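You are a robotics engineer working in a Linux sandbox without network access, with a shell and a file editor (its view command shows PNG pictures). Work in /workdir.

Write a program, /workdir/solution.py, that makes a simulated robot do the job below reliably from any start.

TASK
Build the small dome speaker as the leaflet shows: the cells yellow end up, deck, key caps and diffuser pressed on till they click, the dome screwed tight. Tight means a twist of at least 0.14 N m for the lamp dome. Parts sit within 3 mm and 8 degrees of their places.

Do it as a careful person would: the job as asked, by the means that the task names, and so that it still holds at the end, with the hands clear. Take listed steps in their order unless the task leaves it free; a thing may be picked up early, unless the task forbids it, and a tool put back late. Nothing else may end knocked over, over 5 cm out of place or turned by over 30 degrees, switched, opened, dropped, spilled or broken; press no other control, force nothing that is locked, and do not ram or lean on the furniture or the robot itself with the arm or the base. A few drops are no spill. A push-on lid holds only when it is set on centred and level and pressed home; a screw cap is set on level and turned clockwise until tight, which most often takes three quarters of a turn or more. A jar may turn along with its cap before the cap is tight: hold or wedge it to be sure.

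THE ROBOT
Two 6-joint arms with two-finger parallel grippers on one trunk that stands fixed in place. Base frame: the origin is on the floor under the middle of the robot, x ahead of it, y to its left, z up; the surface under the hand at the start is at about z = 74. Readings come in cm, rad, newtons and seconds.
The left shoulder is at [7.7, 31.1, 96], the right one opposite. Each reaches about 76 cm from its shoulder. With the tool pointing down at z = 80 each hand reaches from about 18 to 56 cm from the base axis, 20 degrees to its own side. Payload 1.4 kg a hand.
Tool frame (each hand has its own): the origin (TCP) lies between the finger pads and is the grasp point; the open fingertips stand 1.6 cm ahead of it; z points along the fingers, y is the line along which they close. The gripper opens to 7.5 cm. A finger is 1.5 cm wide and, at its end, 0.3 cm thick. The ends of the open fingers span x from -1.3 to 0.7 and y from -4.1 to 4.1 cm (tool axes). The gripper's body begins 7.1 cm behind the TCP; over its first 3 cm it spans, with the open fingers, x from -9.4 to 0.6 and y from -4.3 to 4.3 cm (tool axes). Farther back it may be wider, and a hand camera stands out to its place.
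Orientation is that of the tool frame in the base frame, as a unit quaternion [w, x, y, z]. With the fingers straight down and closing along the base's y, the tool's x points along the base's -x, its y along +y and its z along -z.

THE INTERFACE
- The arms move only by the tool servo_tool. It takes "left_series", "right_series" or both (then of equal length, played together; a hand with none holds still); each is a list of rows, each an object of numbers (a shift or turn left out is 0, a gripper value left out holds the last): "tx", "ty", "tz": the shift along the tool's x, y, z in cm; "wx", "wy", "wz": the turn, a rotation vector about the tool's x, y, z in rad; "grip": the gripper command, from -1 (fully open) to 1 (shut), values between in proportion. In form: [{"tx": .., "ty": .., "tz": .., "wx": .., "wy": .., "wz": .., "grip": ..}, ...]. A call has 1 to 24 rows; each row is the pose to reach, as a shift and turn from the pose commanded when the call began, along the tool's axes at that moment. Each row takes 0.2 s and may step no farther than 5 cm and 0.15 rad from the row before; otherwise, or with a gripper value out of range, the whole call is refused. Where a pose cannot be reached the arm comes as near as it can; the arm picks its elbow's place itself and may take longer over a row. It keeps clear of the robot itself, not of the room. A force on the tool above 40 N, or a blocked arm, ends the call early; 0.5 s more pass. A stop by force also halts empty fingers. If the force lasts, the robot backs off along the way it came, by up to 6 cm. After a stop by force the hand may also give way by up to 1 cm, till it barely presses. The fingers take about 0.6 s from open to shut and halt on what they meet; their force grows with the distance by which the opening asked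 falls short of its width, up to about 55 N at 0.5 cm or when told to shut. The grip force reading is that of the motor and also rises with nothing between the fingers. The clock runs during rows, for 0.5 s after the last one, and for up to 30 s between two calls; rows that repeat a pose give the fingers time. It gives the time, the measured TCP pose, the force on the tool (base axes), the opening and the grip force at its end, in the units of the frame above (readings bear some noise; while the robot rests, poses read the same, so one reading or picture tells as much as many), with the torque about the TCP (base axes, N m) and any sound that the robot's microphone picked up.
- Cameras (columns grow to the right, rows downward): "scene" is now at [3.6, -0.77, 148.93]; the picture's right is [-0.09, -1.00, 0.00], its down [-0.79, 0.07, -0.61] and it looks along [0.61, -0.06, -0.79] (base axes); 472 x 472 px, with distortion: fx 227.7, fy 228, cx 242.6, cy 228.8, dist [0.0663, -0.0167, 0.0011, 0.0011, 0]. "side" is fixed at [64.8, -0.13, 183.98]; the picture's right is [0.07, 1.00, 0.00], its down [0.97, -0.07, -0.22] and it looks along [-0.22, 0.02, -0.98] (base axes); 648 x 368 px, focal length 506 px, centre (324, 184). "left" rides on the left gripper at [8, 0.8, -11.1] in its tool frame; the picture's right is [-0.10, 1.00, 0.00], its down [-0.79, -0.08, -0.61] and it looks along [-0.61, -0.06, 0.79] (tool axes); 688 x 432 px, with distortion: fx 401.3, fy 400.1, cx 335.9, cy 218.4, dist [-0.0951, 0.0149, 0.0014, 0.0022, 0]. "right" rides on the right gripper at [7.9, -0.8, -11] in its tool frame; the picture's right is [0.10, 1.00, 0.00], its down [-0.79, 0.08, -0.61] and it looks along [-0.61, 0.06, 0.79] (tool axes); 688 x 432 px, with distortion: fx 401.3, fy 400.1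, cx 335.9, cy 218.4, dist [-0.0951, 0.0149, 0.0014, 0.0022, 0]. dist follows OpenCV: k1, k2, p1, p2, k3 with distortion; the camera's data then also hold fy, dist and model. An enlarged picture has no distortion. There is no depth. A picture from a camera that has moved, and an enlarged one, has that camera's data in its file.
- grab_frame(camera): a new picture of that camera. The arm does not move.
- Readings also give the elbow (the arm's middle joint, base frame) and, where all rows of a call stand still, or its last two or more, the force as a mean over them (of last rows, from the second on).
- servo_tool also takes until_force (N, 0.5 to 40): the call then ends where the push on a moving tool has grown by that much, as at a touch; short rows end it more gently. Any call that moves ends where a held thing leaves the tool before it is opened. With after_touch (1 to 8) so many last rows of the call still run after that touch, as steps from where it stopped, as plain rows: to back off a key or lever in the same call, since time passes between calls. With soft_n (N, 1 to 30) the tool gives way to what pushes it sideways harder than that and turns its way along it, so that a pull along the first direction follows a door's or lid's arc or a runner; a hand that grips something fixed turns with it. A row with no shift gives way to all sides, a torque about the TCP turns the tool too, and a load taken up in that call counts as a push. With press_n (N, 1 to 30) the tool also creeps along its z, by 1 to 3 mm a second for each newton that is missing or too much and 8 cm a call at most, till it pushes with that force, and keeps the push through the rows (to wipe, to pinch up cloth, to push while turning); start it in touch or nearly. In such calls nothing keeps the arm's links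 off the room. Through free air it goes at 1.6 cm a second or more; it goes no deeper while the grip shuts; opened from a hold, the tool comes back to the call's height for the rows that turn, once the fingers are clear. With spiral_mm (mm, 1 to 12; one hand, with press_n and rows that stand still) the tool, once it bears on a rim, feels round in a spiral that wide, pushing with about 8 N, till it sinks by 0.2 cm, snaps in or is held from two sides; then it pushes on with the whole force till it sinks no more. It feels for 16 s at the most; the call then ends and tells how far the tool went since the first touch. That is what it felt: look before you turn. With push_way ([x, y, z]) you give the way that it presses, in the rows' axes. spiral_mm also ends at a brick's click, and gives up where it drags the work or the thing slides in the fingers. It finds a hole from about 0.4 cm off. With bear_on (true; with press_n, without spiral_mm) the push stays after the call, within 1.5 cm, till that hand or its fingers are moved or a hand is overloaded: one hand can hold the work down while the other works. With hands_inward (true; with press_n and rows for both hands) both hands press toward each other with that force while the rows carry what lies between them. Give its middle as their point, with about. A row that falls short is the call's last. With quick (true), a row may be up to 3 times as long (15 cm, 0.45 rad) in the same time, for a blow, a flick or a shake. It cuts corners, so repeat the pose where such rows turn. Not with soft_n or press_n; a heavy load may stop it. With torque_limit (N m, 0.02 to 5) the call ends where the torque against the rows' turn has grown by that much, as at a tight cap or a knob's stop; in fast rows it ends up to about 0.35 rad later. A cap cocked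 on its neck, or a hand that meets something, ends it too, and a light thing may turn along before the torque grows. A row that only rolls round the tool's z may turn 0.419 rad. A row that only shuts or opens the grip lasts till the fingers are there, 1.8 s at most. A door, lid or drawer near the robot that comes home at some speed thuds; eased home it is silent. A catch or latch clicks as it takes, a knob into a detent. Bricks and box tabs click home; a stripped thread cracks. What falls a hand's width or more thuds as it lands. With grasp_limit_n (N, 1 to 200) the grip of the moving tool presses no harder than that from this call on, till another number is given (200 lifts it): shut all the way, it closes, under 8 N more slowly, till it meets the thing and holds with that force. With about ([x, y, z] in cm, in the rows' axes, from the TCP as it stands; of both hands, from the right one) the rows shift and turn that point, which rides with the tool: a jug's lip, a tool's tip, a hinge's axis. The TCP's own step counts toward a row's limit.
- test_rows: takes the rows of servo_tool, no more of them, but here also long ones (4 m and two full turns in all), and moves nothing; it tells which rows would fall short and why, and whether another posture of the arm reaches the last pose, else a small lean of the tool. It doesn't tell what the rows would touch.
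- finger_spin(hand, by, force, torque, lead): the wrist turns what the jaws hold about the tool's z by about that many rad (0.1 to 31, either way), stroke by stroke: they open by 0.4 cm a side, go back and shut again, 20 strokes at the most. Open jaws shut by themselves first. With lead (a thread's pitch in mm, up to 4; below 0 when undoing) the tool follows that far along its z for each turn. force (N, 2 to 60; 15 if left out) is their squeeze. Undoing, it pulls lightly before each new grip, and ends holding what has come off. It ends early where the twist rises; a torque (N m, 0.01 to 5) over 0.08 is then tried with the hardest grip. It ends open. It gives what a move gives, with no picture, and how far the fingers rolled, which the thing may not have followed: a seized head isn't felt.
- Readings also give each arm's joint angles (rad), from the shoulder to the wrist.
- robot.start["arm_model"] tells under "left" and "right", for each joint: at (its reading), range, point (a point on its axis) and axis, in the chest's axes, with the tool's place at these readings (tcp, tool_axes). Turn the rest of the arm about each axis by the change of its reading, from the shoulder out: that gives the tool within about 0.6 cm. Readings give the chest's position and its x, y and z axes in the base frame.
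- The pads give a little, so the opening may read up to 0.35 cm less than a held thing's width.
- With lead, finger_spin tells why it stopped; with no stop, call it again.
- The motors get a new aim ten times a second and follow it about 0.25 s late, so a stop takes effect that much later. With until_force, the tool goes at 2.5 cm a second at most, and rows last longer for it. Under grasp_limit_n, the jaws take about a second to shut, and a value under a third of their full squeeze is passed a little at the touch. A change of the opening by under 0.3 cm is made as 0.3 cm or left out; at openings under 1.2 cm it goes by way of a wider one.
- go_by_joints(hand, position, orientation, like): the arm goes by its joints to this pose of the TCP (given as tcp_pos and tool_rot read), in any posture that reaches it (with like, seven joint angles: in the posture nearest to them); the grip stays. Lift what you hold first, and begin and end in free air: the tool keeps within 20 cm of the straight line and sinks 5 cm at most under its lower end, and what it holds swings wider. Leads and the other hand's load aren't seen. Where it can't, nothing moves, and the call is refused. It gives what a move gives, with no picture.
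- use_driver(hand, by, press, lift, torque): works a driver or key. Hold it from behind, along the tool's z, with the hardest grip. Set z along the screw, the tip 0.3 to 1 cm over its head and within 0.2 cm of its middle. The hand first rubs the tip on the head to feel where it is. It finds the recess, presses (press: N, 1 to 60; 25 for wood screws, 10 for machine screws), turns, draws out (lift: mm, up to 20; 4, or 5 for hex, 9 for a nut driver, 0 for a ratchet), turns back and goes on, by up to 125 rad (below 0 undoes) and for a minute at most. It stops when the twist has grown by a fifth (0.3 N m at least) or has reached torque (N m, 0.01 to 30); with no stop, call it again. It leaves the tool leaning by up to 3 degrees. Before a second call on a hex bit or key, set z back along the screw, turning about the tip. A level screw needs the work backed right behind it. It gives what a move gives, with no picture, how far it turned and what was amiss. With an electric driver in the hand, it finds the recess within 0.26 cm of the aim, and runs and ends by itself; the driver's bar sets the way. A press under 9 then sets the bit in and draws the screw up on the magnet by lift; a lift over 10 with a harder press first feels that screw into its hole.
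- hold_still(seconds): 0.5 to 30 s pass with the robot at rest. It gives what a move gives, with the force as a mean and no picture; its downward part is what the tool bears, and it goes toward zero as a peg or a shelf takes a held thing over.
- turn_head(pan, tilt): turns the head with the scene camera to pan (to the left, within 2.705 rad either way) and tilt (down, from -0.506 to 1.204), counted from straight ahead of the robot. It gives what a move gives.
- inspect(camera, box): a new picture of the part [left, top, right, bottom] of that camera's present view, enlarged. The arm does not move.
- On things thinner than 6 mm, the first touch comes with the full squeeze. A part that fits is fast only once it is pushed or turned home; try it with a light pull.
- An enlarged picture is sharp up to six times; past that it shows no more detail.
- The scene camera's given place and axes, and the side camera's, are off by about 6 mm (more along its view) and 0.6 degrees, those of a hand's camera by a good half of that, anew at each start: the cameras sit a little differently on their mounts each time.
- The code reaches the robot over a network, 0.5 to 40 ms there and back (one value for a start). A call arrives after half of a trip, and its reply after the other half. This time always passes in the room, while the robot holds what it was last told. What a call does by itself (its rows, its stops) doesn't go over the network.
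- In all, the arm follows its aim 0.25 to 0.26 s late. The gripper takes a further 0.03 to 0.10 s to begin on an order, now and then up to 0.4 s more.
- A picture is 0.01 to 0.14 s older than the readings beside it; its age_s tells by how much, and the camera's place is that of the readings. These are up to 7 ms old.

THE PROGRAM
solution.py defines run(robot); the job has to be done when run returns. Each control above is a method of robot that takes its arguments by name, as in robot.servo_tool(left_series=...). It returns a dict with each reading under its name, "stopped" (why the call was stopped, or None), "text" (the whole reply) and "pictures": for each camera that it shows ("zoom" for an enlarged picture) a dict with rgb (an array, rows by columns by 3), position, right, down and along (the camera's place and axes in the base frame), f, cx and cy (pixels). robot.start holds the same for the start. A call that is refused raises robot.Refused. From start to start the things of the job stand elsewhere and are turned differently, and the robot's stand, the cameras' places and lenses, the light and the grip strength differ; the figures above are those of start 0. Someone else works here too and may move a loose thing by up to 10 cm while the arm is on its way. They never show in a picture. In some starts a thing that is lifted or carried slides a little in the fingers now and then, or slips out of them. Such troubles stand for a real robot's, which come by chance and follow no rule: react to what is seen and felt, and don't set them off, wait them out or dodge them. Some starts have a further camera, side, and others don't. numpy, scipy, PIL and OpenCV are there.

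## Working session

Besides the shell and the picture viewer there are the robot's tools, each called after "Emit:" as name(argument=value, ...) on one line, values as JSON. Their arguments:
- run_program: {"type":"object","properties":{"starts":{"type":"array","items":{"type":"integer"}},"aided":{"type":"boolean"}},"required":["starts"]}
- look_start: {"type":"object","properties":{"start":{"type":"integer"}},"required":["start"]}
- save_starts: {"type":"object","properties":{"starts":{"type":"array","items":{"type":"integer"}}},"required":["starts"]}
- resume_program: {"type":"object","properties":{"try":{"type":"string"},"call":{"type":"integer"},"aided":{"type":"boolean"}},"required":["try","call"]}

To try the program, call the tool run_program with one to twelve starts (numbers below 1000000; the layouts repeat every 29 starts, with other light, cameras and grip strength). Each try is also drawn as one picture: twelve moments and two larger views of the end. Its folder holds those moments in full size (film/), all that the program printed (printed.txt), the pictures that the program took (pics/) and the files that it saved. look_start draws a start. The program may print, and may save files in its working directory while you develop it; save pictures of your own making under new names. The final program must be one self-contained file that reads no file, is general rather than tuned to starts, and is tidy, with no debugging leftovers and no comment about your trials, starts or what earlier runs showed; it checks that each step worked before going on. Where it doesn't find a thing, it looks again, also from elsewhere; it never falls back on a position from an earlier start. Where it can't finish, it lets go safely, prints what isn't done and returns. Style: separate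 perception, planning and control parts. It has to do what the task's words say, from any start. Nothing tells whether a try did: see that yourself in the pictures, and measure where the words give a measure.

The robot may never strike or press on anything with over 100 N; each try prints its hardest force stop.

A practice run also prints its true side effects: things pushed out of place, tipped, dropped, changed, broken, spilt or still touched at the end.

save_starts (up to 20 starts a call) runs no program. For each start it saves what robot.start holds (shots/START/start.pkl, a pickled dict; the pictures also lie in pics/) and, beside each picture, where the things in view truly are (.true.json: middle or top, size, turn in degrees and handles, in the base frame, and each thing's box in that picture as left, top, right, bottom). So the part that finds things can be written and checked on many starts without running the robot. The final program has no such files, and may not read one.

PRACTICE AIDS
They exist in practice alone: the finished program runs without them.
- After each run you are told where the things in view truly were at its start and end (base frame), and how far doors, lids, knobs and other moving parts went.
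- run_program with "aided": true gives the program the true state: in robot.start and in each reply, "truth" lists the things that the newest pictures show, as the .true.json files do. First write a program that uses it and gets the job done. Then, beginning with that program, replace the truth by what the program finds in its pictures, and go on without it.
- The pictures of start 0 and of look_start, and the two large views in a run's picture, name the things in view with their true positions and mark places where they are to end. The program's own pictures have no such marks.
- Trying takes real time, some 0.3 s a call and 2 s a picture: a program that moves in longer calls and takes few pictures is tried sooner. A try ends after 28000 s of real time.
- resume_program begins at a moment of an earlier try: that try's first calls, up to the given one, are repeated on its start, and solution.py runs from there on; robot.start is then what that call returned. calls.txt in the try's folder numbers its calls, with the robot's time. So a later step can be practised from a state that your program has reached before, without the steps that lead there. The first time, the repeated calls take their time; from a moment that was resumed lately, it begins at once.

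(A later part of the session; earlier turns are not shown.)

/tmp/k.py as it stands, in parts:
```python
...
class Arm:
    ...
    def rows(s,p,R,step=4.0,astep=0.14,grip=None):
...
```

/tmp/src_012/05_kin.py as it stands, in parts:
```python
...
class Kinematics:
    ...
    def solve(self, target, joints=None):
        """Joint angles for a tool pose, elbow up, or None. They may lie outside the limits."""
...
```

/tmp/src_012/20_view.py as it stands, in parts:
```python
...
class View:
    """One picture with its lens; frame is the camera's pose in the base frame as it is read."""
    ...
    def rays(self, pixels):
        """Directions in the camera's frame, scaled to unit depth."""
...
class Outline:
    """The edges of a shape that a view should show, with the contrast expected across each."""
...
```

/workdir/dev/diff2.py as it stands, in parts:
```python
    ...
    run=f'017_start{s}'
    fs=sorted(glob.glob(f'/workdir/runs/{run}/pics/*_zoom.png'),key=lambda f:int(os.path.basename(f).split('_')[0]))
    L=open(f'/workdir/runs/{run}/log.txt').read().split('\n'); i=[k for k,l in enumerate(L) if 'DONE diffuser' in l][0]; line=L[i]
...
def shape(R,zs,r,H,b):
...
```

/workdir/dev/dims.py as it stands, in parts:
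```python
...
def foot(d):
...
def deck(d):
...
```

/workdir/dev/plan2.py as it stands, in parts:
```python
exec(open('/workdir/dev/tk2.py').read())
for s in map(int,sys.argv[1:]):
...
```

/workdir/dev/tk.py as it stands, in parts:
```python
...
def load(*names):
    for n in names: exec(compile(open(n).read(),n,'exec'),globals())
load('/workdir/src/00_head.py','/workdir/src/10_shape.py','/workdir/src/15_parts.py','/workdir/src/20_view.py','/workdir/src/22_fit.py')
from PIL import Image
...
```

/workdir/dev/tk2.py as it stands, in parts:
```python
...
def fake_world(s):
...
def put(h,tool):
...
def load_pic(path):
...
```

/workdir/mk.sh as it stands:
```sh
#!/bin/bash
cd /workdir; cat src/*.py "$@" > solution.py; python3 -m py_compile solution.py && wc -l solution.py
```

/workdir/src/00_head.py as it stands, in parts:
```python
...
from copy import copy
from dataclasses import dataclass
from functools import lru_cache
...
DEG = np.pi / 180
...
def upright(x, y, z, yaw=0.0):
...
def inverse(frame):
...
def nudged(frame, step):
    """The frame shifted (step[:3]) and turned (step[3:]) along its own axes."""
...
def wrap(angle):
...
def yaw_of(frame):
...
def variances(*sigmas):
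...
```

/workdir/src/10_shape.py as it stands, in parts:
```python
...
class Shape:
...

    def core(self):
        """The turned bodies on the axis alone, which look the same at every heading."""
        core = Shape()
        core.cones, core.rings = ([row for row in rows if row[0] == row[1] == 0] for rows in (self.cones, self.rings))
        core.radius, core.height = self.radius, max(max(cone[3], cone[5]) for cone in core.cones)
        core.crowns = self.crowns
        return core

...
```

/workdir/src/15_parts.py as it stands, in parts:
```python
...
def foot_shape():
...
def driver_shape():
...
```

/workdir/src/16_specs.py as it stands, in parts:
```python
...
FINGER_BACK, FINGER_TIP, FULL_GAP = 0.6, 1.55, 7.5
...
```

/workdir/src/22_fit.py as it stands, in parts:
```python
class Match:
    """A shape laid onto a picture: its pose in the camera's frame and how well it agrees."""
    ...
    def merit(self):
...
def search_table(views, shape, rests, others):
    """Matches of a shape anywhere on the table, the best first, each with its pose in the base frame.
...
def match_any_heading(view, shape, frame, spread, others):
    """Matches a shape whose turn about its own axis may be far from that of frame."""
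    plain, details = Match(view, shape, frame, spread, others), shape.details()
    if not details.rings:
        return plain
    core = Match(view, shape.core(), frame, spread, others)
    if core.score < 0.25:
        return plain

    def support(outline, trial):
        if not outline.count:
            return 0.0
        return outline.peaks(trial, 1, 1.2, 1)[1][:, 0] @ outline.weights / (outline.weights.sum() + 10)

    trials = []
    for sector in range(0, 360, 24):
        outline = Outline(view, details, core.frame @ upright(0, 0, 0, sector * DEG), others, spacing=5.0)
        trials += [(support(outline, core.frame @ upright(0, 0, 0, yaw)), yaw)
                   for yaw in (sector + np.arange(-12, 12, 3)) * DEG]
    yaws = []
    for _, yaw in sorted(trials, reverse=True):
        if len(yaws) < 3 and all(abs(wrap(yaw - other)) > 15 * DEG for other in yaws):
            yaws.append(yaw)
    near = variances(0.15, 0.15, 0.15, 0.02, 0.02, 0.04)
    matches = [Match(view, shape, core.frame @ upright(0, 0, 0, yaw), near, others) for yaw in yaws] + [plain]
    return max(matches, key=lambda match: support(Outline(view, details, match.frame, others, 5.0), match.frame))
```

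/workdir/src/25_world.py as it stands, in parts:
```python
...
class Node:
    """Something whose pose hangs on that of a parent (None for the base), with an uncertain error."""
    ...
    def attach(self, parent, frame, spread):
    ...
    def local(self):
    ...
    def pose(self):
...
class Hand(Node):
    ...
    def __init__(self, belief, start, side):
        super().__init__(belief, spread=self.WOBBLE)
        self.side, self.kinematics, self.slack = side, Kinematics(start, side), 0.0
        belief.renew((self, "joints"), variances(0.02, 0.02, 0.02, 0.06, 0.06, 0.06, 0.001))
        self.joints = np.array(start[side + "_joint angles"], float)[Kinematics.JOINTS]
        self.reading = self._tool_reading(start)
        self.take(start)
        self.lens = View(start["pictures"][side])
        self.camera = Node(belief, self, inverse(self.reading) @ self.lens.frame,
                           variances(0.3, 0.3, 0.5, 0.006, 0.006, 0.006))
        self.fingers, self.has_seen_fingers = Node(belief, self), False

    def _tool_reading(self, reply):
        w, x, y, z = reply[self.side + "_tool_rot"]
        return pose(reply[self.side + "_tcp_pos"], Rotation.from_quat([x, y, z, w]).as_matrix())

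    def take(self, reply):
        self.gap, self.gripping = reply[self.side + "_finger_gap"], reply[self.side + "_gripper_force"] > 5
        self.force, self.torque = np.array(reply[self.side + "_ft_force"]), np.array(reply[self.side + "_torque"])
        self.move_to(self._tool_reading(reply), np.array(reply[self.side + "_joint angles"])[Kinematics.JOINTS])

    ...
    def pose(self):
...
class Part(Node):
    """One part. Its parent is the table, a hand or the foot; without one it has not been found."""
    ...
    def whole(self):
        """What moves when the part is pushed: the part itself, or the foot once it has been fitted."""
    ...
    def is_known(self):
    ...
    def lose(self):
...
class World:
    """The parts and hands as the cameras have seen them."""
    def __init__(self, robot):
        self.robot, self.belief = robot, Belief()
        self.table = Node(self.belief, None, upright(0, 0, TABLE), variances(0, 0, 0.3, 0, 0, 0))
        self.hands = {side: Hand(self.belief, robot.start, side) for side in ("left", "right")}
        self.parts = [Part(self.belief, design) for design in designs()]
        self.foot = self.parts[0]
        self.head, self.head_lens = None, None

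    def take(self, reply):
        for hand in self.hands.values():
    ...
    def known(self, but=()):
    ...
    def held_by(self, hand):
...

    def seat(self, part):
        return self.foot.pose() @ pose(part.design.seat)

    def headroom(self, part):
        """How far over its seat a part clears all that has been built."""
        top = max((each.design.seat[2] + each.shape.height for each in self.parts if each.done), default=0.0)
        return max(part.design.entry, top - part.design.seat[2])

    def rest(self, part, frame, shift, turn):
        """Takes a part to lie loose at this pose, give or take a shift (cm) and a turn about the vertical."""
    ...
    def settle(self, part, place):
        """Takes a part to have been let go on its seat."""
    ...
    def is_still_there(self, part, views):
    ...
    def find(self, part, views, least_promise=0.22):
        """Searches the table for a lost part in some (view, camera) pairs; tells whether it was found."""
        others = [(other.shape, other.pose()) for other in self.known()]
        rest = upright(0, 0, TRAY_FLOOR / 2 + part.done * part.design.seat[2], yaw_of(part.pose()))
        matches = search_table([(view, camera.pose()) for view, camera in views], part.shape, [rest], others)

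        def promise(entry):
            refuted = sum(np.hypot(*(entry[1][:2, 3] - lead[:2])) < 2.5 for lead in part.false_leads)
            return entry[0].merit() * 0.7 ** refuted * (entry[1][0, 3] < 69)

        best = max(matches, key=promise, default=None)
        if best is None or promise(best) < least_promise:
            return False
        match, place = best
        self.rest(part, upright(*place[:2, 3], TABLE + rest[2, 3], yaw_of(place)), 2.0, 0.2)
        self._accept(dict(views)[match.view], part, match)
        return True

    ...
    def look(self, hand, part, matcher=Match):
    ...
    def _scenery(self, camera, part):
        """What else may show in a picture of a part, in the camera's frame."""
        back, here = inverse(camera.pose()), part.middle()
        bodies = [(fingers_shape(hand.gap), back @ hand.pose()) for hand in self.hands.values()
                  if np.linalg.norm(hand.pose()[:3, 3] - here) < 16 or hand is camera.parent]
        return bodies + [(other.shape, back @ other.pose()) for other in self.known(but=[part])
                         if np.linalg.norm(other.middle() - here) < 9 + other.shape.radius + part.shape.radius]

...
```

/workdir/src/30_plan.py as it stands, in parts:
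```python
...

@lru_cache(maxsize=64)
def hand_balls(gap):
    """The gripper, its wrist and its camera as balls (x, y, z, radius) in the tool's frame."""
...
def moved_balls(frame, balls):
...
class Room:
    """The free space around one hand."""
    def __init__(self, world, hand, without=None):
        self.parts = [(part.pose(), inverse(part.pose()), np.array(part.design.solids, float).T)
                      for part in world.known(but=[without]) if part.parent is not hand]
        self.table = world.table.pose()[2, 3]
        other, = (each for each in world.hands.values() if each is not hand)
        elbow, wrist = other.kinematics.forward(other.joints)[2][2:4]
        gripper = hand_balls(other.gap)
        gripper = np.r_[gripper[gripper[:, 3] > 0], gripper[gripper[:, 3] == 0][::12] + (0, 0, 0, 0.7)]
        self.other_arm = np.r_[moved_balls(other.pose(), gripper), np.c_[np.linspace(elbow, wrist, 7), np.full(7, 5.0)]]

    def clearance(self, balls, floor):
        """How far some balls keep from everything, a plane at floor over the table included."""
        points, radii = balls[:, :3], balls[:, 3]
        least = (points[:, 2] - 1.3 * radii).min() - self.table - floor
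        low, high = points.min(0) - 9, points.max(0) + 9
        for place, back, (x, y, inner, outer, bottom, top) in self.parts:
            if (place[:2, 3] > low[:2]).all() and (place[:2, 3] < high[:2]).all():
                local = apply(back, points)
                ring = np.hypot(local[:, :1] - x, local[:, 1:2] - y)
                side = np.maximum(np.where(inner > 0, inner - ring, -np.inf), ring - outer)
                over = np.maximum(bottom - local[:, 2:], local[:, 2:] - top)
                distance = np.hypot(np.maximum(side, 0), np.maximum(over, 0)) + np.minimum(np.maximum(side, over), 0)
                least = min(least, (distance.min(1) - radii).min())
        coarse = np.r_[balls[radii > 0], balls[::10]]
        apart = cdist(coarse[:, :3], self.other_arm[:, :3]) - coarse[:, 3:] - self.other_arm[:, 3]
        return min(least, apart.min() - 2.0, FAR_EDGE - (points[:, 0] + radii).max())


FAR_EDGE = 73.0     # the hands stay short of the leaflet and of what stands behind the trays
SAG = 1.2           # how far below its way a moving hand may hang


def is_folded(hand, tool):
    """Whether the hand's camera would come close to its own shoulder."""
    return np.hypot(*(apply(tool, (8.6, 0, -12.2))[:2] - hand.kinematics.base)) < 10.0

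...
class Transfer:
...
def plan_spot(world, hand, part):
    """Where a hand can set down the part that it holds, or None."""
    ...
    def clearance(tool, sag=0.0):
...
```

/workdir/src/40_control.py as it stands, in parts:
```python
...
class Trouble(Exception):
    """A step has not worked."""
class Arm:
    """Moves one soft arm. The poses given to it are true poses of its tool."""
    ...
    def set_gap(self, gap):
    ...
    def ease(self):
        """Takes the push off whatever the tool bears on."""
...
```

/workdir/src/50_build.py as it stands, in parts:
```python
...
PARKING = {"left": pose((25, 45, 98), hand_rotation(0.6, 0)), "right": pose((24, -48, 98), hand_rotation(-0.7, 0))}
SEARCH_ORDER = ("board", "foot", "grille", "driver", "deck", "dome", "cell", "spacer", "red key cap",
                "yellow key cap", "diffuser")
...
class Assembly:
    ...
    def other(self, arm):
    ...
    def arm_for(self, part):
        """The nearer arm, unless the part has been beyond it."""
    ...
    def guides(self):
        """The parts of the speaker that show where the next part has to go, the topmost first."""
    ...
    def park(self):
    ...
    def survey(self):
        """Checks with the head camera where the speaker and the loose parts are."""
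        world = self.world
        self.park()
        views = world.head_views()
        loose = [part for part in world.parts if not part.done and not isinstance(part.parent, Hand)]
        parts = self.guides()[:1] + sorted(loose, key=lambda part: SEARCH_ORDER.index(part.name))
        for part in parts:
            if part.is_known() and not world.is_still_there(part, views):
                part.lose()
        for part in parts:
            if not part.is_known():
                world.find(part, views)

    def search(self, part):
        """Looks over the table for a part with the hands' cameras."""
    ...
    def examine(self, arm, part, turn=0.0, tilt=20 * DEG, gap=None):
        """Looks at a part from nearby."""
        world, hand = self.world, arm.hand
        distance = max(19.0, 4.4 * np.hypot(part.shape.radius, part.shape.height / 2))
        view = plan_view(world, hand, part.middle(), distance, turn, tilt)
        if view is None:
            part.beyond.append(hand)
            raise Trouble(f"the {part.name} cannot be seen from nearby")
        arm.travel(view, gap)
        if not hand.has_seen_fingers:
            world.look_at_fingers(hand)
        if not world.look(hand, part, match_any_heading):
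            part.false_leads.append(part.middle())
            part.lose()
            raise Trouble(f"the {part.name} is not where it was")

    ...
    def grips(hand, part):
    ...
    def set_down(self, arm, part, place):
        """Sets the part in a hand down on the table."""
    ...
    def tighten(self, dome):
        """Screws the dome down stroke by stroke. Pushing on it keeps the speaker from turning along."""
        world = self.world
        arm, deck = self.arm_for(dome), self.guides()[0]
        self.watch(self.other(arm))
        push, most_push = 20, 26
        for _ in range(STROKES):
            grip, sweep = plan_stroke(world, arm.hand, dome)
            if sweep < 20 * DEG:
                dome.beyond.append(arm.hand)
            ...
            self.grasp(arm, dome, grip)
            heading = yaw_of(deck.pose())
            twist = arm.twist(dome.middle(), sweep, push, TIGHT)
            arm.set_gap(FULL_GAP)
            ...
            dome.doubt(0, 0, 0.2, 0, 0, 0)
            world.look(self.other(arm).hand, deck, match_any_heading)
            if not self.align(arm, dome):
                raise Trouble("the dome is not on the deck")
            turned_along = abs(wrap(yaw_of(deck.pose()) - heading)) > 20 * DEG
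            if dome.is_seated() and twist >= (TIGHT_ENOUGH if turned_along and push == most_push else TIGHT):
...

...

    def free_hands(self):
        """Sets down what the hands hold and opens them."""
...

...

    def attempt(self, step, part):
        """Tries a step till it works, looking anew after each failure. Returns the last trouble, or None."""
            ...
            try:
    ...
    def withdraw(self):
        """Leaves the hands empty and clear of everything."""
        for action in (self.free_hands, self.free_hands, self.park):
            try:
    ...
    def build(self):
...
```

```bash
cd /workdir; python3 - <<'E'
def sub(p,old,new):
    s=open(p).read(); assert s.count(old)==1,(p,old,s.count(old)); open(p,'w').write(s.replace(old,new))
sub('src/10_shape.py','''    def core(self):
''','''    def add(self, other, shift):
        x, y, z = shift
        self.cones += [(cx + x, cy + y, r0, z0 + z, r1, z1 + z, *rest) for cx, cy, r0, z0, r1, z1, *rest in other.cones]
        self.rings += [(cx + x, cy + y, r, level + z, *rest) for cx, cy, r, level, *rest in other.rings]
        self.blocks += [(planes - np.outer(planes[:, :3] @ shift, (0, 0, 0, 1)), colour)
                        for planes, colour in other.blocks]
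        self.lines += [(start + shift, end + shift, *rest) for start, end, *rest in other.lines]
        self.holes += [(cx + x, cy + y, r) for cx, cy, r in other.holes]
        self.crowns += [(level + z, r) for level, r in other.crowns]
        self.radius, self.height = max(self.radius, np.hypot(x, y) + other.radius), max(self.height, z + other.height)

    def core(self):
''')
sub('src/25_world.py','''        self.foot = self.parts[0]
        self.head, self.head_lens = None, None
''','''        self.foot = self.parts[0]
        self.head, self.head_lens = None, None
        self._speaker = Part(self.belief, replace(self.foot.design, name="speaker"))
''')
sub('src/00_head.py','from dataclasses import dataclass','from dataclasses import dataclass, replace')
sub('src/25_world.py','''    def seat(self, part):
''','''    def speaker(self):
        """All that has been built, as one thing to look for."""
        speaker = self._speaker
        speaker.shape, speaker.done = foot_shape(), True
        for part in self.parts[1:]:
            if part.done:
                speaker.shape.add(part.shape, np.array([*part.design.seat[:2], part.local()[2, 3]]))
        speaker.attach(self.foot, np.eye(4), variances(0.05, 0.05, 0.05, 0.005, 0.005, 0.01))
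        return speaker

    def seat(self, part):
''')
sub('src/25_world.py','''        top = max((each.design.seat[2] + each.shape.height for each in self.parts if each.done), default=0.0)
        return max(part.design.entry, top - part.design.seat[2])
''','''        return max(part.design.entry, self.speaker().shape.height - part.design.seat[2]) if self.foot.done else 0.0
''')
sub('src/25_world.py','TRAY_FLOOR / 2 + part.done * part.design.seat[2], yaw_of','TRAY_FLOOR / 2, yaw_of')
sub('src/25_world.py','''        return bodies + [(other.shape, back @ other.pose()) for other in self.known(but=[part])
''','''        own = [each for each in self.parts if each is part or each.done and part is self._speaker]
        return bodies + [(other.shape, back @ other.pose()) for other in self.known(but=own)
''')
sub('src/30_plan.py','''        self.parts = [(part.pose(), inverse(part.pose()), np.array(part.design.solids, float).T)
                      for part in world.known(but=[without]) if part.parent is not hand]
''','''        things = [(part.pose(), part.design.solids) for part in world.known(but=[without]) if part.parent is not hand]
        if world.foot.done and not world.foot.is_known():
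            things.append((world.table.pose() @ world.foot.local(), [(0, 0, 0, STRAY, 0, world.speaker().shape.height)]))
        self.things = [(place, inverse(place), np.array(solids, float).T) for place, solids in things]
''')
sub('src/30_plan.py','''        low, high = points.min(0) - 9, points.max(0) + 9
        for place, back, (x, y, inner, outer, bottom, top) in self.parts:
            if (place[:2, 3] > low[:2]).all() and (place[:2, 3] < high[:2]).all():
''','''        low, high = points[:, :2].min(0), points[:, :2].max(0)
        for place, back, (x, y, inner, outer, bottom, top) in self.things:
            if np.maximum(low - place[:2, 3], place[:2, 3] - high).max() < outer.max() + 6:
''')
sub('src/30_plan.py','''FAR_EDGE = 73.0     # the hands stay short of the leaflet and of what stands behind the trays
SAG = 1.2           # how far below its way a moving hand may hang


''','')
sub('src/30_plan.py','''@lru_cache(maxsize=64)
''','''FAR_EDGE = 73.0     # the hands stay short of the leaflet and of what stands behind the trays
SAG = 1.2           # how far below its way a moving hand may hang
STRAY = 15.0        # the radius that is kept clear around the place from which the speaker has gone


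@lru_cache(maxsize=64)
''')
sub('src/50_build.py','''        """Checks with the head camera where the speaker and the loose parts are."""
''','''        """Checks with the head camera where the speaker and the loose parts are; returns those that had gone."""
''')
sub('src/50_build.py','''        parts = self.guides()[:1] + sorted(loose, key=lambda part: SEARCH_ORDER.index(part.name))
        for part in parts:
            if part.is_known() and not world.is_still_there(part, views):
                part.lose()
        for part in parts:
            if not part.is_known():
                world.find(part, views)
''','''        parts = [world.speaker()] * self.foot.done + sorted(loose, key=lambda part: SEARCH_ORDER.index(part.name))
        gone = [part for part in parts if not (part.is_known() and world.is_still_there(part, views))]
        for part in gone:
            part.lose()
        for part in gone:
            world.find(part, views)
        return gone
''')
sub('src/50_build.py','''        distance = max(19.0, 4.4 * np.hypot(part.shape.radius, part.shape.height / 2))
''','''        distance = np.clip(4.4 * np.hypot(part.shape.radius, part.shape.height / 2), 19, 31)
''')
sub('src/50_build.py','''        arm, deck = self.arm_for(dome), self.guides()[0]
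''','''        arm = self.arm_for(dome)
''')
sub('src/50_build.py','heading = yaw_of(deck.pose())','heading = yaw_of(self.foot.pose())')
sub('src/50_build.py','world.look(self.other(arm).hand, deck, match_any_heading)','world.look(self.other(arm).hand, world.speaker(), match_any_heading)')
sub('src/50_build.py','wrap(yaw_of(deck.pose()) - heading)','wrap(yaw_of(self.foot.pose()) - heading)')
s=open('src/50_build.py').read()
old=s[s.index('    def free_hands'):s.index('    def attempt')]
sub('src/50_build.py',old,'''    def relax(self):
        """Ends all pushing, and opens the jaws that carry no part."""
        for arm in self.arms.values():
            arm.ease()
            part = self.world.held_by(arm.hand)
            if part and not self.grips(arm.hand, part):
                part.lose()
            if arm.hand.gripping and not self.world.held_by(arm.hand):
                arm.set_gap(min(arm.hand.gap + 1.0, FULL_GAP))

    def free_hands(self):
        """Sets down what the hands carry."""
        for arm in self.arms.values():
            if part := self.world.held_by(arm.hand):
                place = plan_spot(self.world, arm.hand, part)
                if place is None:
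                    raise Trouble(f"there is no room for the {part.name}")
                self.set_down(arm, part, place)

    def recover(self, part):
        """Looks anew where the speaker and a part are, and empties the hands."""
        self.relax()
        speaker = self.world.speaker()
        if speaker in self.survey():
            if not speaker.is_known():
                self.search(speaker)
            arm = self.arm_for(speaker)
            self.examine(self.other(arm) if self.world.held_by(arm.hand) else arm, speaker)
            self.park()
        self.free_hands()
        if not part.is_known():
            self.search(part)

''')
sub('src/50_build.py','for action in (self.free_hands, self.free_hands, self.park):','for action in (self.relax, self.free_hands) * 2 + (self.park,):')
E
ls runs/019_start0/pics | sed -n '1,12p'; ls runs/019_start0/pics | wc -l; grep -n "find\| h " runs/019_start0/log.txt | cut -c1-190 | sed -n '14,60p'; sed -n '1,14p' runs/019_start0/calls.txt | cut -c1-200
```

```text
000_left.json
000_left.png
000_right.json
000_right.png
000_scene.json
000_scene.png
000_side.json
000_side.png
010_scene.json
010_scene.png
011_zoom.json
011_zoom.png
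470
63:[126 148s]   sight p29 h board OK sc 0.83 n 97 col 0.75 sur 0 d [ 0.    0.05 -0.09] [0.3 0.  0. ] err [-0.35 -0.86 -0.05] yaw -0.8 lean 0.0/0
64:[126 148s]   sight p31 h grille OK sc 0.77 n 112 col 0.88 sur 1 d [ 0.14 -0.12 -0.19] [-0.3 -0.3 -0. ] err [-1.07 -0.65 -0.11]  lean 0.2/0
65:[126 148s]   sight p28 h driver OK sc 0.70 n 102 col 0.93 sur 0 d [ 0.06 -0.03 -0.08] [-0.   0.2 -0.1] err [-0.28 -0.9  -0.02] yaw 179.6 lean 0.0/0
66:[126 148s]   sight p30 h deck OK sc 0.70 n 182 col 0.91 sur 0 d [ 0.08  0.07 -0.16] [-0.3  0.2 -0. ] err [-0.9  -0.71 -0.01] yaw -0.6 lean 0.1/0
67:[126 148s]   sight p31 h dome OK sc 0.64 n 45 col 0.71 sur 0 d [ 0.07 -0.04 -0.08] [-0.  -0.2 -0. ] err [-0.96 -0.65 -0.01]  lean 0.0/0
68:[126 148s]   sight p29 h cell OK sc 0.72 n 41 col 0.59 sur 0 d [ 0.08  0.03 -0.12] [ 0.1 -0.   0. ] err [-0.4  -0.74  0.  ]  lean 0.0/0
69:[126 148s]   sight p28 h spacer OK sc 0.78 n 25 col 0.66 sur 0 d [ 0.03  0.02 -0.05] [-0. -0.  0.] err [-0.25 -0.79 -0.02]  lean 0.0/0
70:[126 148s]   sight p28 h spacer OK sc 0.78 n 25 col 0.63 sur 0 d [ 0.03  0.02 -0.05] [-0. -0.  0.] err [-0.31 -0.78 -0.02]  lean 0.0/0
71:[126 148s]   sight p30 h red key cap OK sc 0.81 n 23 col 0.59 sur 0 d [ 0.02 -0.01 -0.03] [-0.  -0.1  0. ] err [-0.87 -0.63  0.03]  lean 0.0/0
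72:[126 148s]   sight p30 h yellow key cap OK sc 0.77 n 22 col 0.66 sur 0 d [ 0.01 -0.01 -0.02] [-0.  -0.1  0. ] err [-0.86 -0.6   0.03]  lean 0.0/0
73:[126 148s]   sight p31 h diffuser OK sc 0.42 n 16 col 0.93 sur 0 d [ 0.04 -0.04 -0.03] [-0.2 -0.2 -0. ] err [-1.09 -0.44 -0.04]  lean 0.0/0
74:[126 148s] find foot True [31.94 -0.11 79.47] -89
83:[157 182s]   sight p43 h foot OK sc 0.63 n 238 col 0.90 sur 1 d [0.01 0.01 0.05] [ 0.2  0.  -0.2] err [-0.79 -0.56  0.3 ] yaw -0.5 lean 0.1/0
84:[157 182s]   sight p39 h board OK sc 0.83 n 97 col 0.76 sur 0 d [ 0.    0.01 -0.03] [0.4 0.  0. ] err [-0.33 -0.89 -0.05] yaw -1.0 lean 0.0/0
85:[157 182s]   sight p41 h grille OK sc 0.77 n 112 col 0.88 sur 1 d [ 0.04 -0.03 -0.03] [-0.3 -0.2 -0. ] err [-1.34 -0.76 -0.08]  lean 0.2/0
86:[157 182s]   sight p38 h driver OK sc 0.70 n 102 col 0.93 sur 0 d [ 0.02 -0.01 -0.03] [-0.1  0.2 -0.1] err [-0.2  -0.92 -0.02] yaw 179.3 lean 0.0/0
87:[157 182s]   sight p40 h deck OK sc 0.70 n 182 col 0.91 sur 0 d [ 0.03  0.02 -0.06] [-0.2  0.1 -0. ] err [-1.09 -0.8  -0.  ] yaw -0.8 lean 0.1/0
88:[157 182s]   sight p41 h dome OK sc 0.64 n 45 col 0.71 sur 0 d [ 0.03 -0.02 -0.03] [-0.  -0.2 -0. ] err [-1.19 -0.71 -0.02]  lean 0.0/0
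89:[157 182s]   sight p42 h cell OK sc 0.67 n 40 col 0.53 sur 2 d [ 0.17  0.05 -0.09] [-0.1 -0.  -0. ] err [-0.42 -0.48 -0.07]  lean 0.1/0
90:[157 182s]   sight p39 h cell OK sc 0.72 n 41 col 0.59 sur 0 d [ 0.05  0.02 -0.08] [ 0. -0.  0.] err [-0.42 -0.71  0.05]  lean 0.0/0
91:[157 182s]   sight p38 h spacer OK sc 0.79 n 25 col 0.66 sur 0 d [ 0.02  0.01 -0.03] [-0. -0.  0.] err [-0.2  -0.74  0.02]  lean 0.0/0
92:[157 182s]   sight p38 h spacer OK sc 0.78 n 25 col 0.63 sur 0 d [ 0.02  0.01 -0.03] [-0. -0.  0.] err [-0.29 -0.74  0.02]  lean 0.0/0
93:[157 182s]   sight p40 h red key cap OK sc 0.81 n 23 col 0.59 sur 0 d [ 0.01 -0.01 -0.02] [-0.  -0.1  0. ] err [-1.05 -0.67  0.07]  lean 0.0/0
94:[157 182s]   sight p40 h yellow key cap OK sc 0.76 n 22 col 0.66 sur 0 d [ 0.01 -0.01 -0.01] [-0. -0.  0.] err [-1.06 -0.65  0.07]  lean 0.0/0
95:[157 182s]   sight p41 h diffuser OK sc 0.43 n 16 col 0.93 sur 0 d [ 0.03 -0.02 -0.02] [-0.2 -0.2 -0. ] err [-1.37 -0.52  0.01]  lean 0.0/0
379:[605 588s]   sight p130 h dome OK sc 0.67 n 44 col 0.71 sur 0 d [-0.05  0.05  0.13] [ 0.2  0.2 -0.1] err [-1.29 -0.79 -0.31]  lean 0.0/0
380:[605 588s]   sight p129 h red key cap OK sc 0.81 n 23 col 0.60 sur 0 d [ 0.   -0.01 -0.01] [-0.  -0.1  0. ] err [-1.13 -0.72 -0.32]  lean 0.0/0
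381:[605 588s]   sight p129 h yellow key cap OK sc 0.77 n 22 col 0.66 sur 0 d [ 0.   -0.01 -0.01] [-0. -0.  0.] err [-1.14 -0.72 -0.32]  lean 0.0/0
382:[605 588s]   sight p130 h diffuser OK sc 0.41 n 16 col 0.92 sur 0 d [ 0.02 -0.03  0.  ] [-0.2 -0.1  0. ] err [-1.42 -0.68 -0.39]  lean 0.0/0
383:[605 588s] find grille True [31.48 -0.02 79.67] 46
392:[633 616s]   sight p142 h grille OK sc 0.67 n 104 col 0.73 sur 13 d [-0.17  0.22 -0.03] [0.5 0.3 0. ] err [-0.9  -0.5  -0.04]  lean 0.7/0
393:[633 616s]   sight p143 h deck OK sc 0.70 n 200 col 0.88 sur 2 d [0.07 0.   0.05] [-0.1 -0.   0.2] err [-1.21 -0.4  -0.05] yaw -0.8 lean 0.4/0
394:[633 616s]   sight p140 h dome OK sc 0.68 n 45 col 0.71 sur 0 d [-0.05  0.04  0.11] [ 0.1  0.2 -0. ] err [-1.29 -0.78 -0.3 ]  lean 0.0/0
395:[633 616s]   sight p139 h red key cap OK sc 0.81 n 23 col 0.60 sur 0 d [ 0.   -0.01 -0.01] [-0.  -0.1  0. ] err [-1.13 -0.71 -0.32]  lean 0.0/0
396:[633 616s]   sight p139 h yellow key cap OK sc 0.77 n 22 col 0.66 sur 0 d [ 0.   -0.01 -0.01] [-0. -0.  0.] err [-1.14 -0.71 -0.32]  lean 0.0/0
397:[633 616s]   sight p140 h diffuser OK sc 0.41 n 16 col 0.93 sur 0 d [ 0.02 -0.03  0.  ] [-0.2 -0.1  0. ] err [-1.42 -0.67 -0.38]  lean 0.0/0
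611:[993 954s]   sight p207 h deck NO sc 0.21 n 182 col 0.39 sur -1/-1 d [5.4  2.13 0.02] [-0.3 -0.2  2.7] err [-3.8   4.45  0.01] yaw 9.1 lean 0.9/0
612:[993 954s] find deck True [ 60.82 -16.06  84.77] -113
618:[1011 972s]   sight p211 h deck NO sc 0.23 n 101 col 0.37 sur -1/-1 d [ 0.22 -0.88 -0.05] [-0.   0.2 -6.2] err [ 28.22 -16.66   0.27] yaw -23.3 lean 0.0/0
619:[1011 972s] find deck False [ 60.82 -16.06  11.  ] -113
621:[1014 979s] find dome True [32.   -0.13 87.91] 36
1 0.8 s servo_tool
2 1.5 s servo_tool
3 3.5 s servo_tool
4 4.2 s servo_tool
5 7.4 s servo_tool
6 8.1 s servo_tool
7 8.8 s servo_tool
8 9.9 s turn_head
9 9.9 s grab_frame
10 9.9 s inspect
11 9.9 s inspect
12 9.9 s inspect
13 9.9 s inspect
14 9.9 s inspect
```

```bash
cd /workdir; cat > dev/spk.py <<'E'
exec(open('/workdir/dev/tk2.py').read())
run='/workdir/runs/019_start0'
z=sorted(glob.glob(run+'/pics/*_zoom.png'))
# serial p: count of inspect/grab_frame calls (p1 = scene)
def pic(p): return View(load_pic(z[p-2]))
def stage(n):
    W=fake_world(0)
    for side,h in W.hands.items(): put(h,PARKING[side])
    W.rest(W.foot,upright(28,5,74,0.3),0.3,0.05); W.foot.done=True
    for p in W.parts[1:n]: W.settle(p,W.foot.pose()); p.done=True
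    return W
for n,first in ((1,26),(8,125),(13,202)):
    W=stage(n); t0=time.time()
    vs=[pic(first+i) for i in range(7)]
    W.head=Node(W.belief,None,vs[0].frame.copy(),variances(0.6,0.6,1,0.01,0.01,0.01))
    print([v.frame[:3,3].round(0)[2] for v in vs])
    views=[(v,W.head) for v in vs]
    sp=W.speaker(); print('still',W.is_still_there(sp,views),time.time()-t0); sp.lose()
    others=[(o.shape,o.pose()) for o in W.known()]
    for m,pl in search_table([(v,c.pose()) for v,c in views],sp.shape,[upright(0,0,0.2,0.3)],others)[:4]:
        print('  ',pl[:3,3],round(yaw_of(pl)/DEG),'merit %.2f sc %.2f n %.0f'%(m.merit(),m.score,m.samples))
    print(W.find(sp,views),W.foot.pose()[:3,3],yaw_of(W.foot.pose())/DEG,W.is_still_there(sp,views),'%.1fs'%(time.time()-t0))
    print(Room(W,W.hands['left']).clearance(moved_balls(PARKING['left'],hand_balls(7.5)),0))
E
python3 dev/spk.py; python3 dev/plan2.py 0 7
```

```text
[np.float64(106.0), np.float64(148.0), np.float64(148.0), np.float64(148.0), np.float64(148.0), np.float64(148.0), np.float64(148.0)]
still False 0.46489953994750977
   [40.81 27.15 73.92] 22 merit 0.05 sc 0.09 n 344
   [28.76 49.72 74.34] 19 merit 0.05 sc 0.06 n 116
   [35.84 48.02 74.15] 16 merit 0.04 sc 0.05 n 233
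   [39.43 47.17 74.11] 19 merit 0.04 sc 0.04 n 226
False [28.  5.  0.] 17.188733853924695 False 3.9s
22.450000000000003
[np.float64(88.0), np.float64(89.0), np.float64(100.0), np.float64(102.0), np.float64(98.0), np.float64(102.0), np.float64(100.0)]
still False 0.07668375968933105
   [38.27 27.01 74.18] 19 merit 0.02 sc 0.08 n 164
   [48.37 31.81 73.92] 17 merit 0.01 sc 0.06 n 122
   [37.82 31.53 74.07] 17 merit 0.01 sc 0.03 n 116
   [48.51 20.54 74.22] 17 merit 0.00 sc 0.02 n 52
False [28.  5.  0.] 17.188733853924695 False 2.4s
22.450000000000003
[np.float64(100.0), np.float64(102.0), np.float64(98.0), np.float64(102.0), np.float64(100.0), np.float64(102.0), np.float64(90.0)]
still False 1.2894082069396973
   [55.54 22.94 73.88] 17 merit 0.08 sc 0.25 n 52
   [54.36 11.5  74.04] 17 merit 0.07 sc 0.16 n 87
   [49.81 31.06 73.75] 17 merit 0.06 sc 0.11 n 52
   [37.62 10.5  74.12] 18 merit 0.06 sc 0.14 n 329
False [28.  5.  0.] 17.188733853924695 False 4.6s
22.450000000000003
0 foot:r(140, 8) cell:l(40, 4) cell:l(-50, 0) boar:l(-90, 4) spac:l(-50, 4) spac:l(-50, 4) driv:l(50, 12) gril:r(40, 16) deck:r(30, 4) red :r(130, 4) yell:r(30, 4) diff:r(50, 8) dome:r(50, 8) stroke 225 13s
7 foot:r(-40, 24) cell:l(-90, 4) cell:l(0, 0) boar:l(-40, 4) spac:l(-50, 4) spac:l(-50, 4) driv:l(50, 0) gril:r(10, 16) deck:r(20, 4) red :r(20, 4) yell:r(80, 4) diff:r(50, 8) dome:r(50, 8) stroke 225 14s
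```

```bash
cd /workdir; python3 - <<'E'
s=open('dev/spk.py').read()
s=s.replace("def pic(p): return View(load_pic(z[p-2]))","H=[p for p in z if json.load(open(p[:-4]+'.json'))['position'][2]>140]; print(len(H),[os.path.basename(h)[:-9] for h in H[::7]])\ndef pic(p): return View(load_pic(H[p]))")
s=s.replace("((1,26),(8,125),(13,202))","((1,7),(8,21),(13,35))").replace("    print([v.frame[:3,3].round(0)[2] for v in vs])\n","")
s=s.replace("z=sorted(glob.glob(run+'/pics/*_zoom.png'))","z=sorted(glob.glob(run+'/pics/*_zoom.png'),key=lambda p:int(os.path.basename(p).split('_')[0]))")
open('dev/spk.py','w').write(s)
E
python3 dev/spk.py
```

```text
49 ['011', '140', '174', '644', '673', '1041', '1059']
still False 0.36180710792541504
   [33.63 -0.2  73.7 ] -90 merit 0.56 sc 0.56 n 243
   [33.6  -0.2  73.76] -90 merit 0.55 sc 0.55 n 243
   [ 71.04 -16.88  74.34] -10 merit 0.24 sc 0.29 n 155
   [ 70.07 -19.03  74.32] -118 merit 0.23 sc 0.29 n 180
True [33.76 -0.1  74.16] -89.79129256934623 True 7.8s
22.531291155496305
still True 0.2805051803588867
   [33.79 -0.08 73.68] 90 merit 0.62 sc 0.62 n 229
   [33.79 -0.08 73.69] 90 merit 0.62 sc 0.62 n 229
   [ 36.09 -63.74  74.18] 2 merit 0.46 sc 0.46 n 33
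   [ 70.6  -19.07  73.93] -12 merit 0.26 sc 0.38 n 94
True [33.66 -0.05 74.14] 89.99318820268621 True 10.4s
22.588634221167197
still True 0.42084765434265137
   [34.05  0.14 73.62] -90 merit 0.61 sc 0.62 n 243
   [34.05  0.14 73.63] -91 merit 0.61 sc 0.61 n 243
   [ 72.33 -17.29  74.19] 2 merit 0.25 sc 0.34 n 66
   [ 71.16 -18.94  73.95] 156 merit 0.23 sc 0.34 n 97
True [34.04  0.16 74.17] -90.51356341789477 True 13.1s
22.569829727846795
```

```bash
cd /workdir; grep -H " NO " runs/01[5-8]_*/log.txt | awk '{ if (match($0,/err \[[^]]*\]/)) { e=substr($0,RSTART+5,RLENGTH-6); split(e,a," "); if (a[1]*a[1]+a[2]*a[2]>6) print } }' | sed -e 's/runs.//; s/.log.txt//; s/sc .* err/err/' | cut -c1-150 | head -40; sed -n '/FAULT.*deck/,/STEP/p' runs/019_start0/log.txt | grep -v " h " | cut -c1-200
```

```text
017_start18:[676 638s]   sight p140 r dome NO err [-4.98 -3.17 -0.28]  lean 0.0/0
017_start29:[308 308s]   sight p66 l spacer NO err [-3.91 -6.48 -0.35]  lean 0.0/0
018_start12:[34 52s]   sight p13 r foot NO err [7.82 2.27 0.23] yaw -2.4 lean 0.2/0
018_start12:[48 61s]   sight p15 h foot NO err [7.81 2.28 0.23] yaw -2.4 lean 0.2/0
018_start4:[31 46s]   sight p13 r foot NO err [ 2.4  -2.05  0.19] yaw 20.0 lean 0.0/0
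[585 568s] FAULT ('speaker', 'deck', 4, -7, -15)
[589 574s] travel r [35.79 -6.94 89.06] h16 t3 miss [-0.08 -0.06  0.38] gap 4.8
[591 574s]   sight p125 r grille NO sc 0.06 n 100 col 0.16 sur -1 d [ 0.07  0.02 -0.03] [ 0.4  0.1 -0. ] err [ 3.17 -7.42 -0.06]  lean 0.8/0
[591 574s]   sight p126 l grille NO sc 0.17 n 164 col 0.50 sur -1 d [0.1  0.01 0.02] [ 0.7 -0.4  0. ] err [ 3.17 -7.42 -0.06]  lean 0.8/0
[591 574s]   sight p126 l driver NO sc 0.11 n 65 col 0.49 sur -1 d [-0.08  0.11  0.08] [-0.1  0.  -0.2] err [ 3.25 -7.35 -0.07] yaw -15.4 lean 1.1/0
[591 574s]   sight p126 l foot NO sc 0.28 n 74 col 0.55 sur -1 d [-0.09  0.05  0.01] [0.4 0.2 0.4] err [ 3.18 -7.43 -0.03] yaw -15.6 lean 0.9/0
[591 574s]   sight p125 r grille NO sc 0.00 n 0 col 0.36 sur -1/-1 d [ 3.38 -0.42  0.29] [-0.7  0.   3.2] err [ 3.17 -7.42 -0.06]  lean 0.8/0
[591 574s]   sight p126 l grille NO sc 0.22 n 133 col 0.46 sur -1/-1 d [-1.96  0.62 -0.06] [-0.5  0.4  3.4] err [ 3.17 -7.42 -0.06]  lean 0.8/0
[591 574s]   sight p126 l driver NO sc 0.15 n 78 col 0.58 sur -1/-1 d [-0.92 -2.39 -0.13] [-0.4  0.2  1.1] err [ 3.25 -7.35 -0.07] yaw -15.4 lean 1.1/0
[591 574s]   sight p126 l foot NO sc 0.20 n 58 col 0.58 sur -1/-1 d [ 0.53  0.08 -0.  ] [ 0.1 -0.2  6.5] err [ 3.18 -7.43 -0.03] yaw -15.6 lean 0.9/0
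[591 574s] TROUBLE the speaker is not where it was
[596 583s] travel l [25. 45. 98.] h34 t-0 miss [-0.19 -0.1  -0.21] gap 7.5
[598 588s] travel r [ 24. -48.  98.] h-40 t-0 miss [ 0.27  0.03 -0.08] gap 4.8
[605 588s] find grille True [31.48 -0.02 79.67] 46
[607 593s] travel l [30.59  1.04 88.99] h-50 t20 miss [-0.02  0.35  0.22] gap 7.5
[608 593s]   sight p134 l driver OK sc 0.70 n 216 col 0.60 sur 4 d [-0.12  0.36 -0.25] [-0.4 -0.5 14.7] err [-0.72 -0.4  -0.03] yaw -0.6 lean 0.7/0
[611 599s] travel r [ 28.91 -20.06  78.74] h30 t4 miss [0.01 0.1  0.2 ] gap 4.8
[612 599s]   sight p135 r deck OK sc 0.63 n 385 col 0.68 sur 0 d [ 0. -0.  0.] [ 0.  -0.1  0. ] err [-1.1  -0.42 -0.17] yaw -0.8 lean 0.2/1
[617 604s] lower r to -1.00 left 0.11 miss [-0.06  0.09  0.11] [-0.18  0.33 -0.11] F [0.  2.2 8.7]
[621 606s]   sight p136 r deck OK sc 0.65 n 387 col 0.60 sur 9 d [-0.03 -0.07  0.19] [-1.  -0.5 -0. ] err [-1.19 -0.35 -0.1 ] yaw -0.9 lean 0.4/0
[623 611s] travel l [25. 45. 98.] h34 t-0 miss [-0.06 -0.21 -0.17] gap 7.5
[626 616s] travel r [ 24. -48.  98.] h-40 t-0 miss [0.15 0.23 0.01] gap 5.6
[633 616s] STEP fit deck
```

```bash
cd /workdir; python3 - <<'E'
def sub(p,old,new):
    s=open(p).read(); assert s.count(old)==1,(p,old,s.count(old)); open(p,'w').write(s.replace(old,new))
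sub('src/22_fit.py','''    matches = [Match(view, shape, core.frame @ upright(0, 0, 0, yaw), near, others) for yaw in yaws] + [plain]
    return max(matches, key=lambda match: support(Outline(view, details, match.frame, others, 5.0), match.frame))
''','''    matches = [Match(view, shape, core.frame @ upright(0, 0, 0, yaw), near, others) for yaw in yaws] + [plain]
    # Of headings that look alike, the one nearer to the guess wins.
    return max(matches, key=lambda match: support(Outline(view, details, match.frame, others, 5.0), match.frame)
               * (1 + 0.03 * np.cos(yaw_of(inverse(frame) @ match.frame))))
''')
E
cat > dev/lab.py <<'E'
exec(open('/workdir/dev/tk2.py').read())
import re
src=open('/workdir/src/22_fit.py').read().replace("    # Of headings","    print('   ',[(round(yaw_of(inverse(frame)@m.frame)/DEG),round(float(support(Outline(view, details, m.frame, others, 5.0), m.frame)),2)) for m in matches])\n    # Of headings")
exec(src)
for run in sorted(glob.glob('/workdir/runs/017_*')):
    z=sorted(glob.glob(run+'/pics/*_zoom.png'),key=lambda p:int(os.path.basename(p).split('_')[0]))
    L=open(run+'/log.txt').read(); L=L[L.index('STEP fit driver'):]
    p=int(re.search(r'sight p(\d+) \w driver',L).group(1)); f=z[p-2]
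    v=View(load_pic(f))
    call=int(re.search(r'\[(\d+) \S+   sight p\d+ \w driver',L).group(1))
    d=json.load(open(f[:-4]+'.json')); 
    # centre guess: picture centre ray to z=75.4
    ray=v.frame[:3,:3]@v.rays(np.array([v.width/2,v.height/2])); c=v.frame[:3,3]+ray*(75.4-v.frame[2,3])/ray[2]
    fr=inverse(v.frame)@upright(c[0],c[1],74.4)
    print(os.path.basename(run),os.path.basename(f),end='')
    m=match_any_heading(v,driver_shape(),fr,variances(1,1,1,0.06,0.06,0.1),[])
E
python3 dev/lab.py
```

```text
017_start13 391_zoom.png    [(-120, 0.54), (60, 0.33), (32, 0.21), (3, 0.11)]
017_start14 395_zoom.png    [(-118, 0.57), (62, 0.31), (42, 0.22), (1, 0.12)]
017_start15 394_zoom.png    [(-121, 0.48), (59, 0.34), (40, 0.21), (-1, 0.11)]
017_start16 384_zoom.png    [(-120, 0.58), (60, 0.38), (41, 0.19), (-3, 0.14)]
017_start17 391_zoom.png    [(-36, 0.1), (159, 0.07), (176, 0.08), (-3, 0.05)]
017_start18 378_zoom.png    [(-117, 0.52), (64, 0.33), (45, 0.23), (-2, 0.14)]
017_start19 386_zoom.png    [(-120, 0.55), (60, 0.33), (34, 0.22), (0, 0.13)]
017_start29 419_zoom.png    [(-118, 0.53), (62, 0.4), (33, 0.23), (0, 0.14)]
017_start30 383_zoom.png    [(-120, 0.6), (60, 0.36), (41, 0.21), (2, 0.11)]
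017_start31 388_zoom.png    [(-122, 0.55), (58, 0.36), (-134, 0.32), (0, 0.11)]
017_start35 398_zoom.png    [(-121, 0.54), (59, 0.35), (41, 0.23), (-5, 0.13)]
017_start5 410_zoom.png    [(58, 0.42), (-122, 0.55), (40, 0.26), (2, 0.14)]
```

```bash
cd /workdir; cat > dev/smoke.py <<'E'
"""Runs the whole logic on a stand-in robot without pictures, to catch plain errors."""
exec(open('/workdir/dev/tk2.py').read())
import random
seed=int(sys.argv[1]); rnd=random.Random(seed); P=float(sys.argv[2]) if len(sys.argv)>2 else 0.0
W0=fake_world(seed%20); st=W0.robot.start
class R:
    class Refused(Exception): pass
    start=st
    def __init__(s):
        s.r=dict(st); s.cmd={k:h.reading for k,h in W0.hands.items()}; s.n=0; s.tq=0
    def servo_tool(s,left_series=None,right_series=None,**k):
        side='left' if left_series else 'right'; rows=left_series or right_series; s.n+=1
        row=rows[-1]; c=s.cmd[side]=nudged(s.cmd[side],np.array([row[x] for x in Arm.ROW]))
        h=A.world.hands[side]; j=h.kinematics.solve(c,h.joints); j=h.joints if j is None else j
        q=Rotation.from_matrix(c[:3,:3]).as_quat(); r=s.r
        r[side+'_tcp_pos']=c[:3,3].tolist(); r[side+'_tool_rot']=[q[3],*q[:3]]; r[side+'_joint angles']=[j[0],j[1],0,*j[2:]]
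        if 'grip' in row:
            if row['grip']==1.0: r[side+'_finger_gap']=CUR[0].design.width-0.1; r[side+'_gripper_force']=50
            else: r[side+'_finger_gap']=(1-row['grip'])*3.75; r[side+'_gripper_force']=0
        r[side+'_torque']=[0,0,0.4*(rnd.random()<0.6)]
        return r|{'text':'snap' if rnd.random()<0.3 else '','stopped':None}
CUR=[None]
_g=Assembly.grasp
def g(s,arm,part,grip): CUR[0]=part; _g(s,arm,part,grip)
Assembly.grasp=g
World.picture=lambda s,*a: None
World.head_views=lambda s: None
World.is_still_there=lambda s,p,v: rnd.random()>P
def sight(s,camera,view,part,matcher=Match,wide=True):
    s._scenery(camera,part); return -1 if getattr(s,'blind',0)>0 else 30
def pic(s,*a): s.blind=3 if rnd.random()<P/2 else getattr(s,'blind',0)-1
World.picture=pic
World.sight=sight
World.sight_fingers=lambda *a: True
World.look_at_fingers=lambda *a: None
World.overview=lambda *a: None
def find(s,part,views,least_promise=0.22):
    if rnd.random()<2*P: return False
    w=part.whole()
    if w.frame[:3,3].any(): f=s.table.pose()@w.local() if abs(w.frame[2,3])<1 and w.frame[0,3]>10 else None
    else: f=None
    if f is None:
        o=W0.parts[s.parts.index(w)]
        f=o.pose() if o.is_known() else upright(45,-20,74.4)
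    s.rest(w,f,0.1,0.01); return True
World.find=find
_l=Arm.lower
Arm.lower=lambda s,goal,point,height,**k: _l(s,goal,point,max(height,0),**k)
_t=Trouble.__init__
def ti(s,*a): _t(s,*a); print('  T',robot.n,*a)
Trouble.__init__=ti
robot=R(); t0=time.time(); A=Assembly(robot); A.build(); print(robot.n,'%.0fs'%(time.time()-t0))
E
(python3 dev/smoke.py 0 0 & python3 dev/smoke.py 3 0.08; wait) 2>&1 | tail -40
```

```text
The speaker is built.
558 24s
  T 136 the speaker is not where it was
  T 147 the speaker is not where it was
  T 155 the speaker is not where it was
  T 345 the speaker is not where it was
  T 356 the speaker is not where it was
  T 366 the speaker is not where it was
The speaker is built.
706 31s
```

```bash
cd /workdir; (for s in 1 2 4; do python3 dev/smoke.py $s 0.15; done > /tmp/a 2>&1 & for s in 5 6 7; do python3 dev/smoke.py $s 0.25; done >/tmp/b 2>&1; wait); cat /tmp/a /tmp/b | sed 's/  T [0-9]* /T /' | sort | uniq -c | sort -rn | cut -c1-200 | head -40; ./mk.sh dev/tail.py dev/faults.py dev/f1.py
```

```text
     60 T the speaker is not where it was
     23 T the foot is not where it was
      6 T the foot is not under the hand
      6 T the cell is not where it was
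      5 T the yellow key cap is not where it was
      3 T the driver is not where it was
      2 T the cell is not under the hand
      1 T the yellow key cap is not under the hand
      1 T the right hand has no free way
      1 T the grille is not under the hand
      1 T the driver is not under the hand
      1 T the diffuser is not where it was
      1 Stopped because the speaker is not where it was. Not done: fit the dome, screw the dome tight.
      1 Stopped because the speaker is not where it was. Not done: fit the diffuser, fit the dome, screw the dome tight.
      1 Stopped because the speaker is not where it was. Not done: fit the cell, fit the cell, fit the board, fit the spacer, fit the spacer, fit the driver, fit the grille, fit the deck, fit the red 
      1 Stopped because the speaker is not where it was. Not done: fit the board, fit the spacer, fit the spacer, fit the driver, fit the grille, fit the deck, fit the red key cap, fit the yellow key 
      1 Stopped because the foot is not where it was. Not done: set the foot in reach, fit the cell, fit the cell, fit the board, fit the spacer, fit the spacer, fit the driver, fit the grille, fit th
      1 Stopped because the cell is not where it was. Not done: fit the cell, fit the cell, fit the board, fit the spacer, fit the spacer, fit the driver, fit the grille, fit the deck, fit the red key
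      1 973 49s
      1 471 23s
      1 330 16s
      1 261 18s
      1 156 12s
      1 1078 56s
2221 solution.py
```

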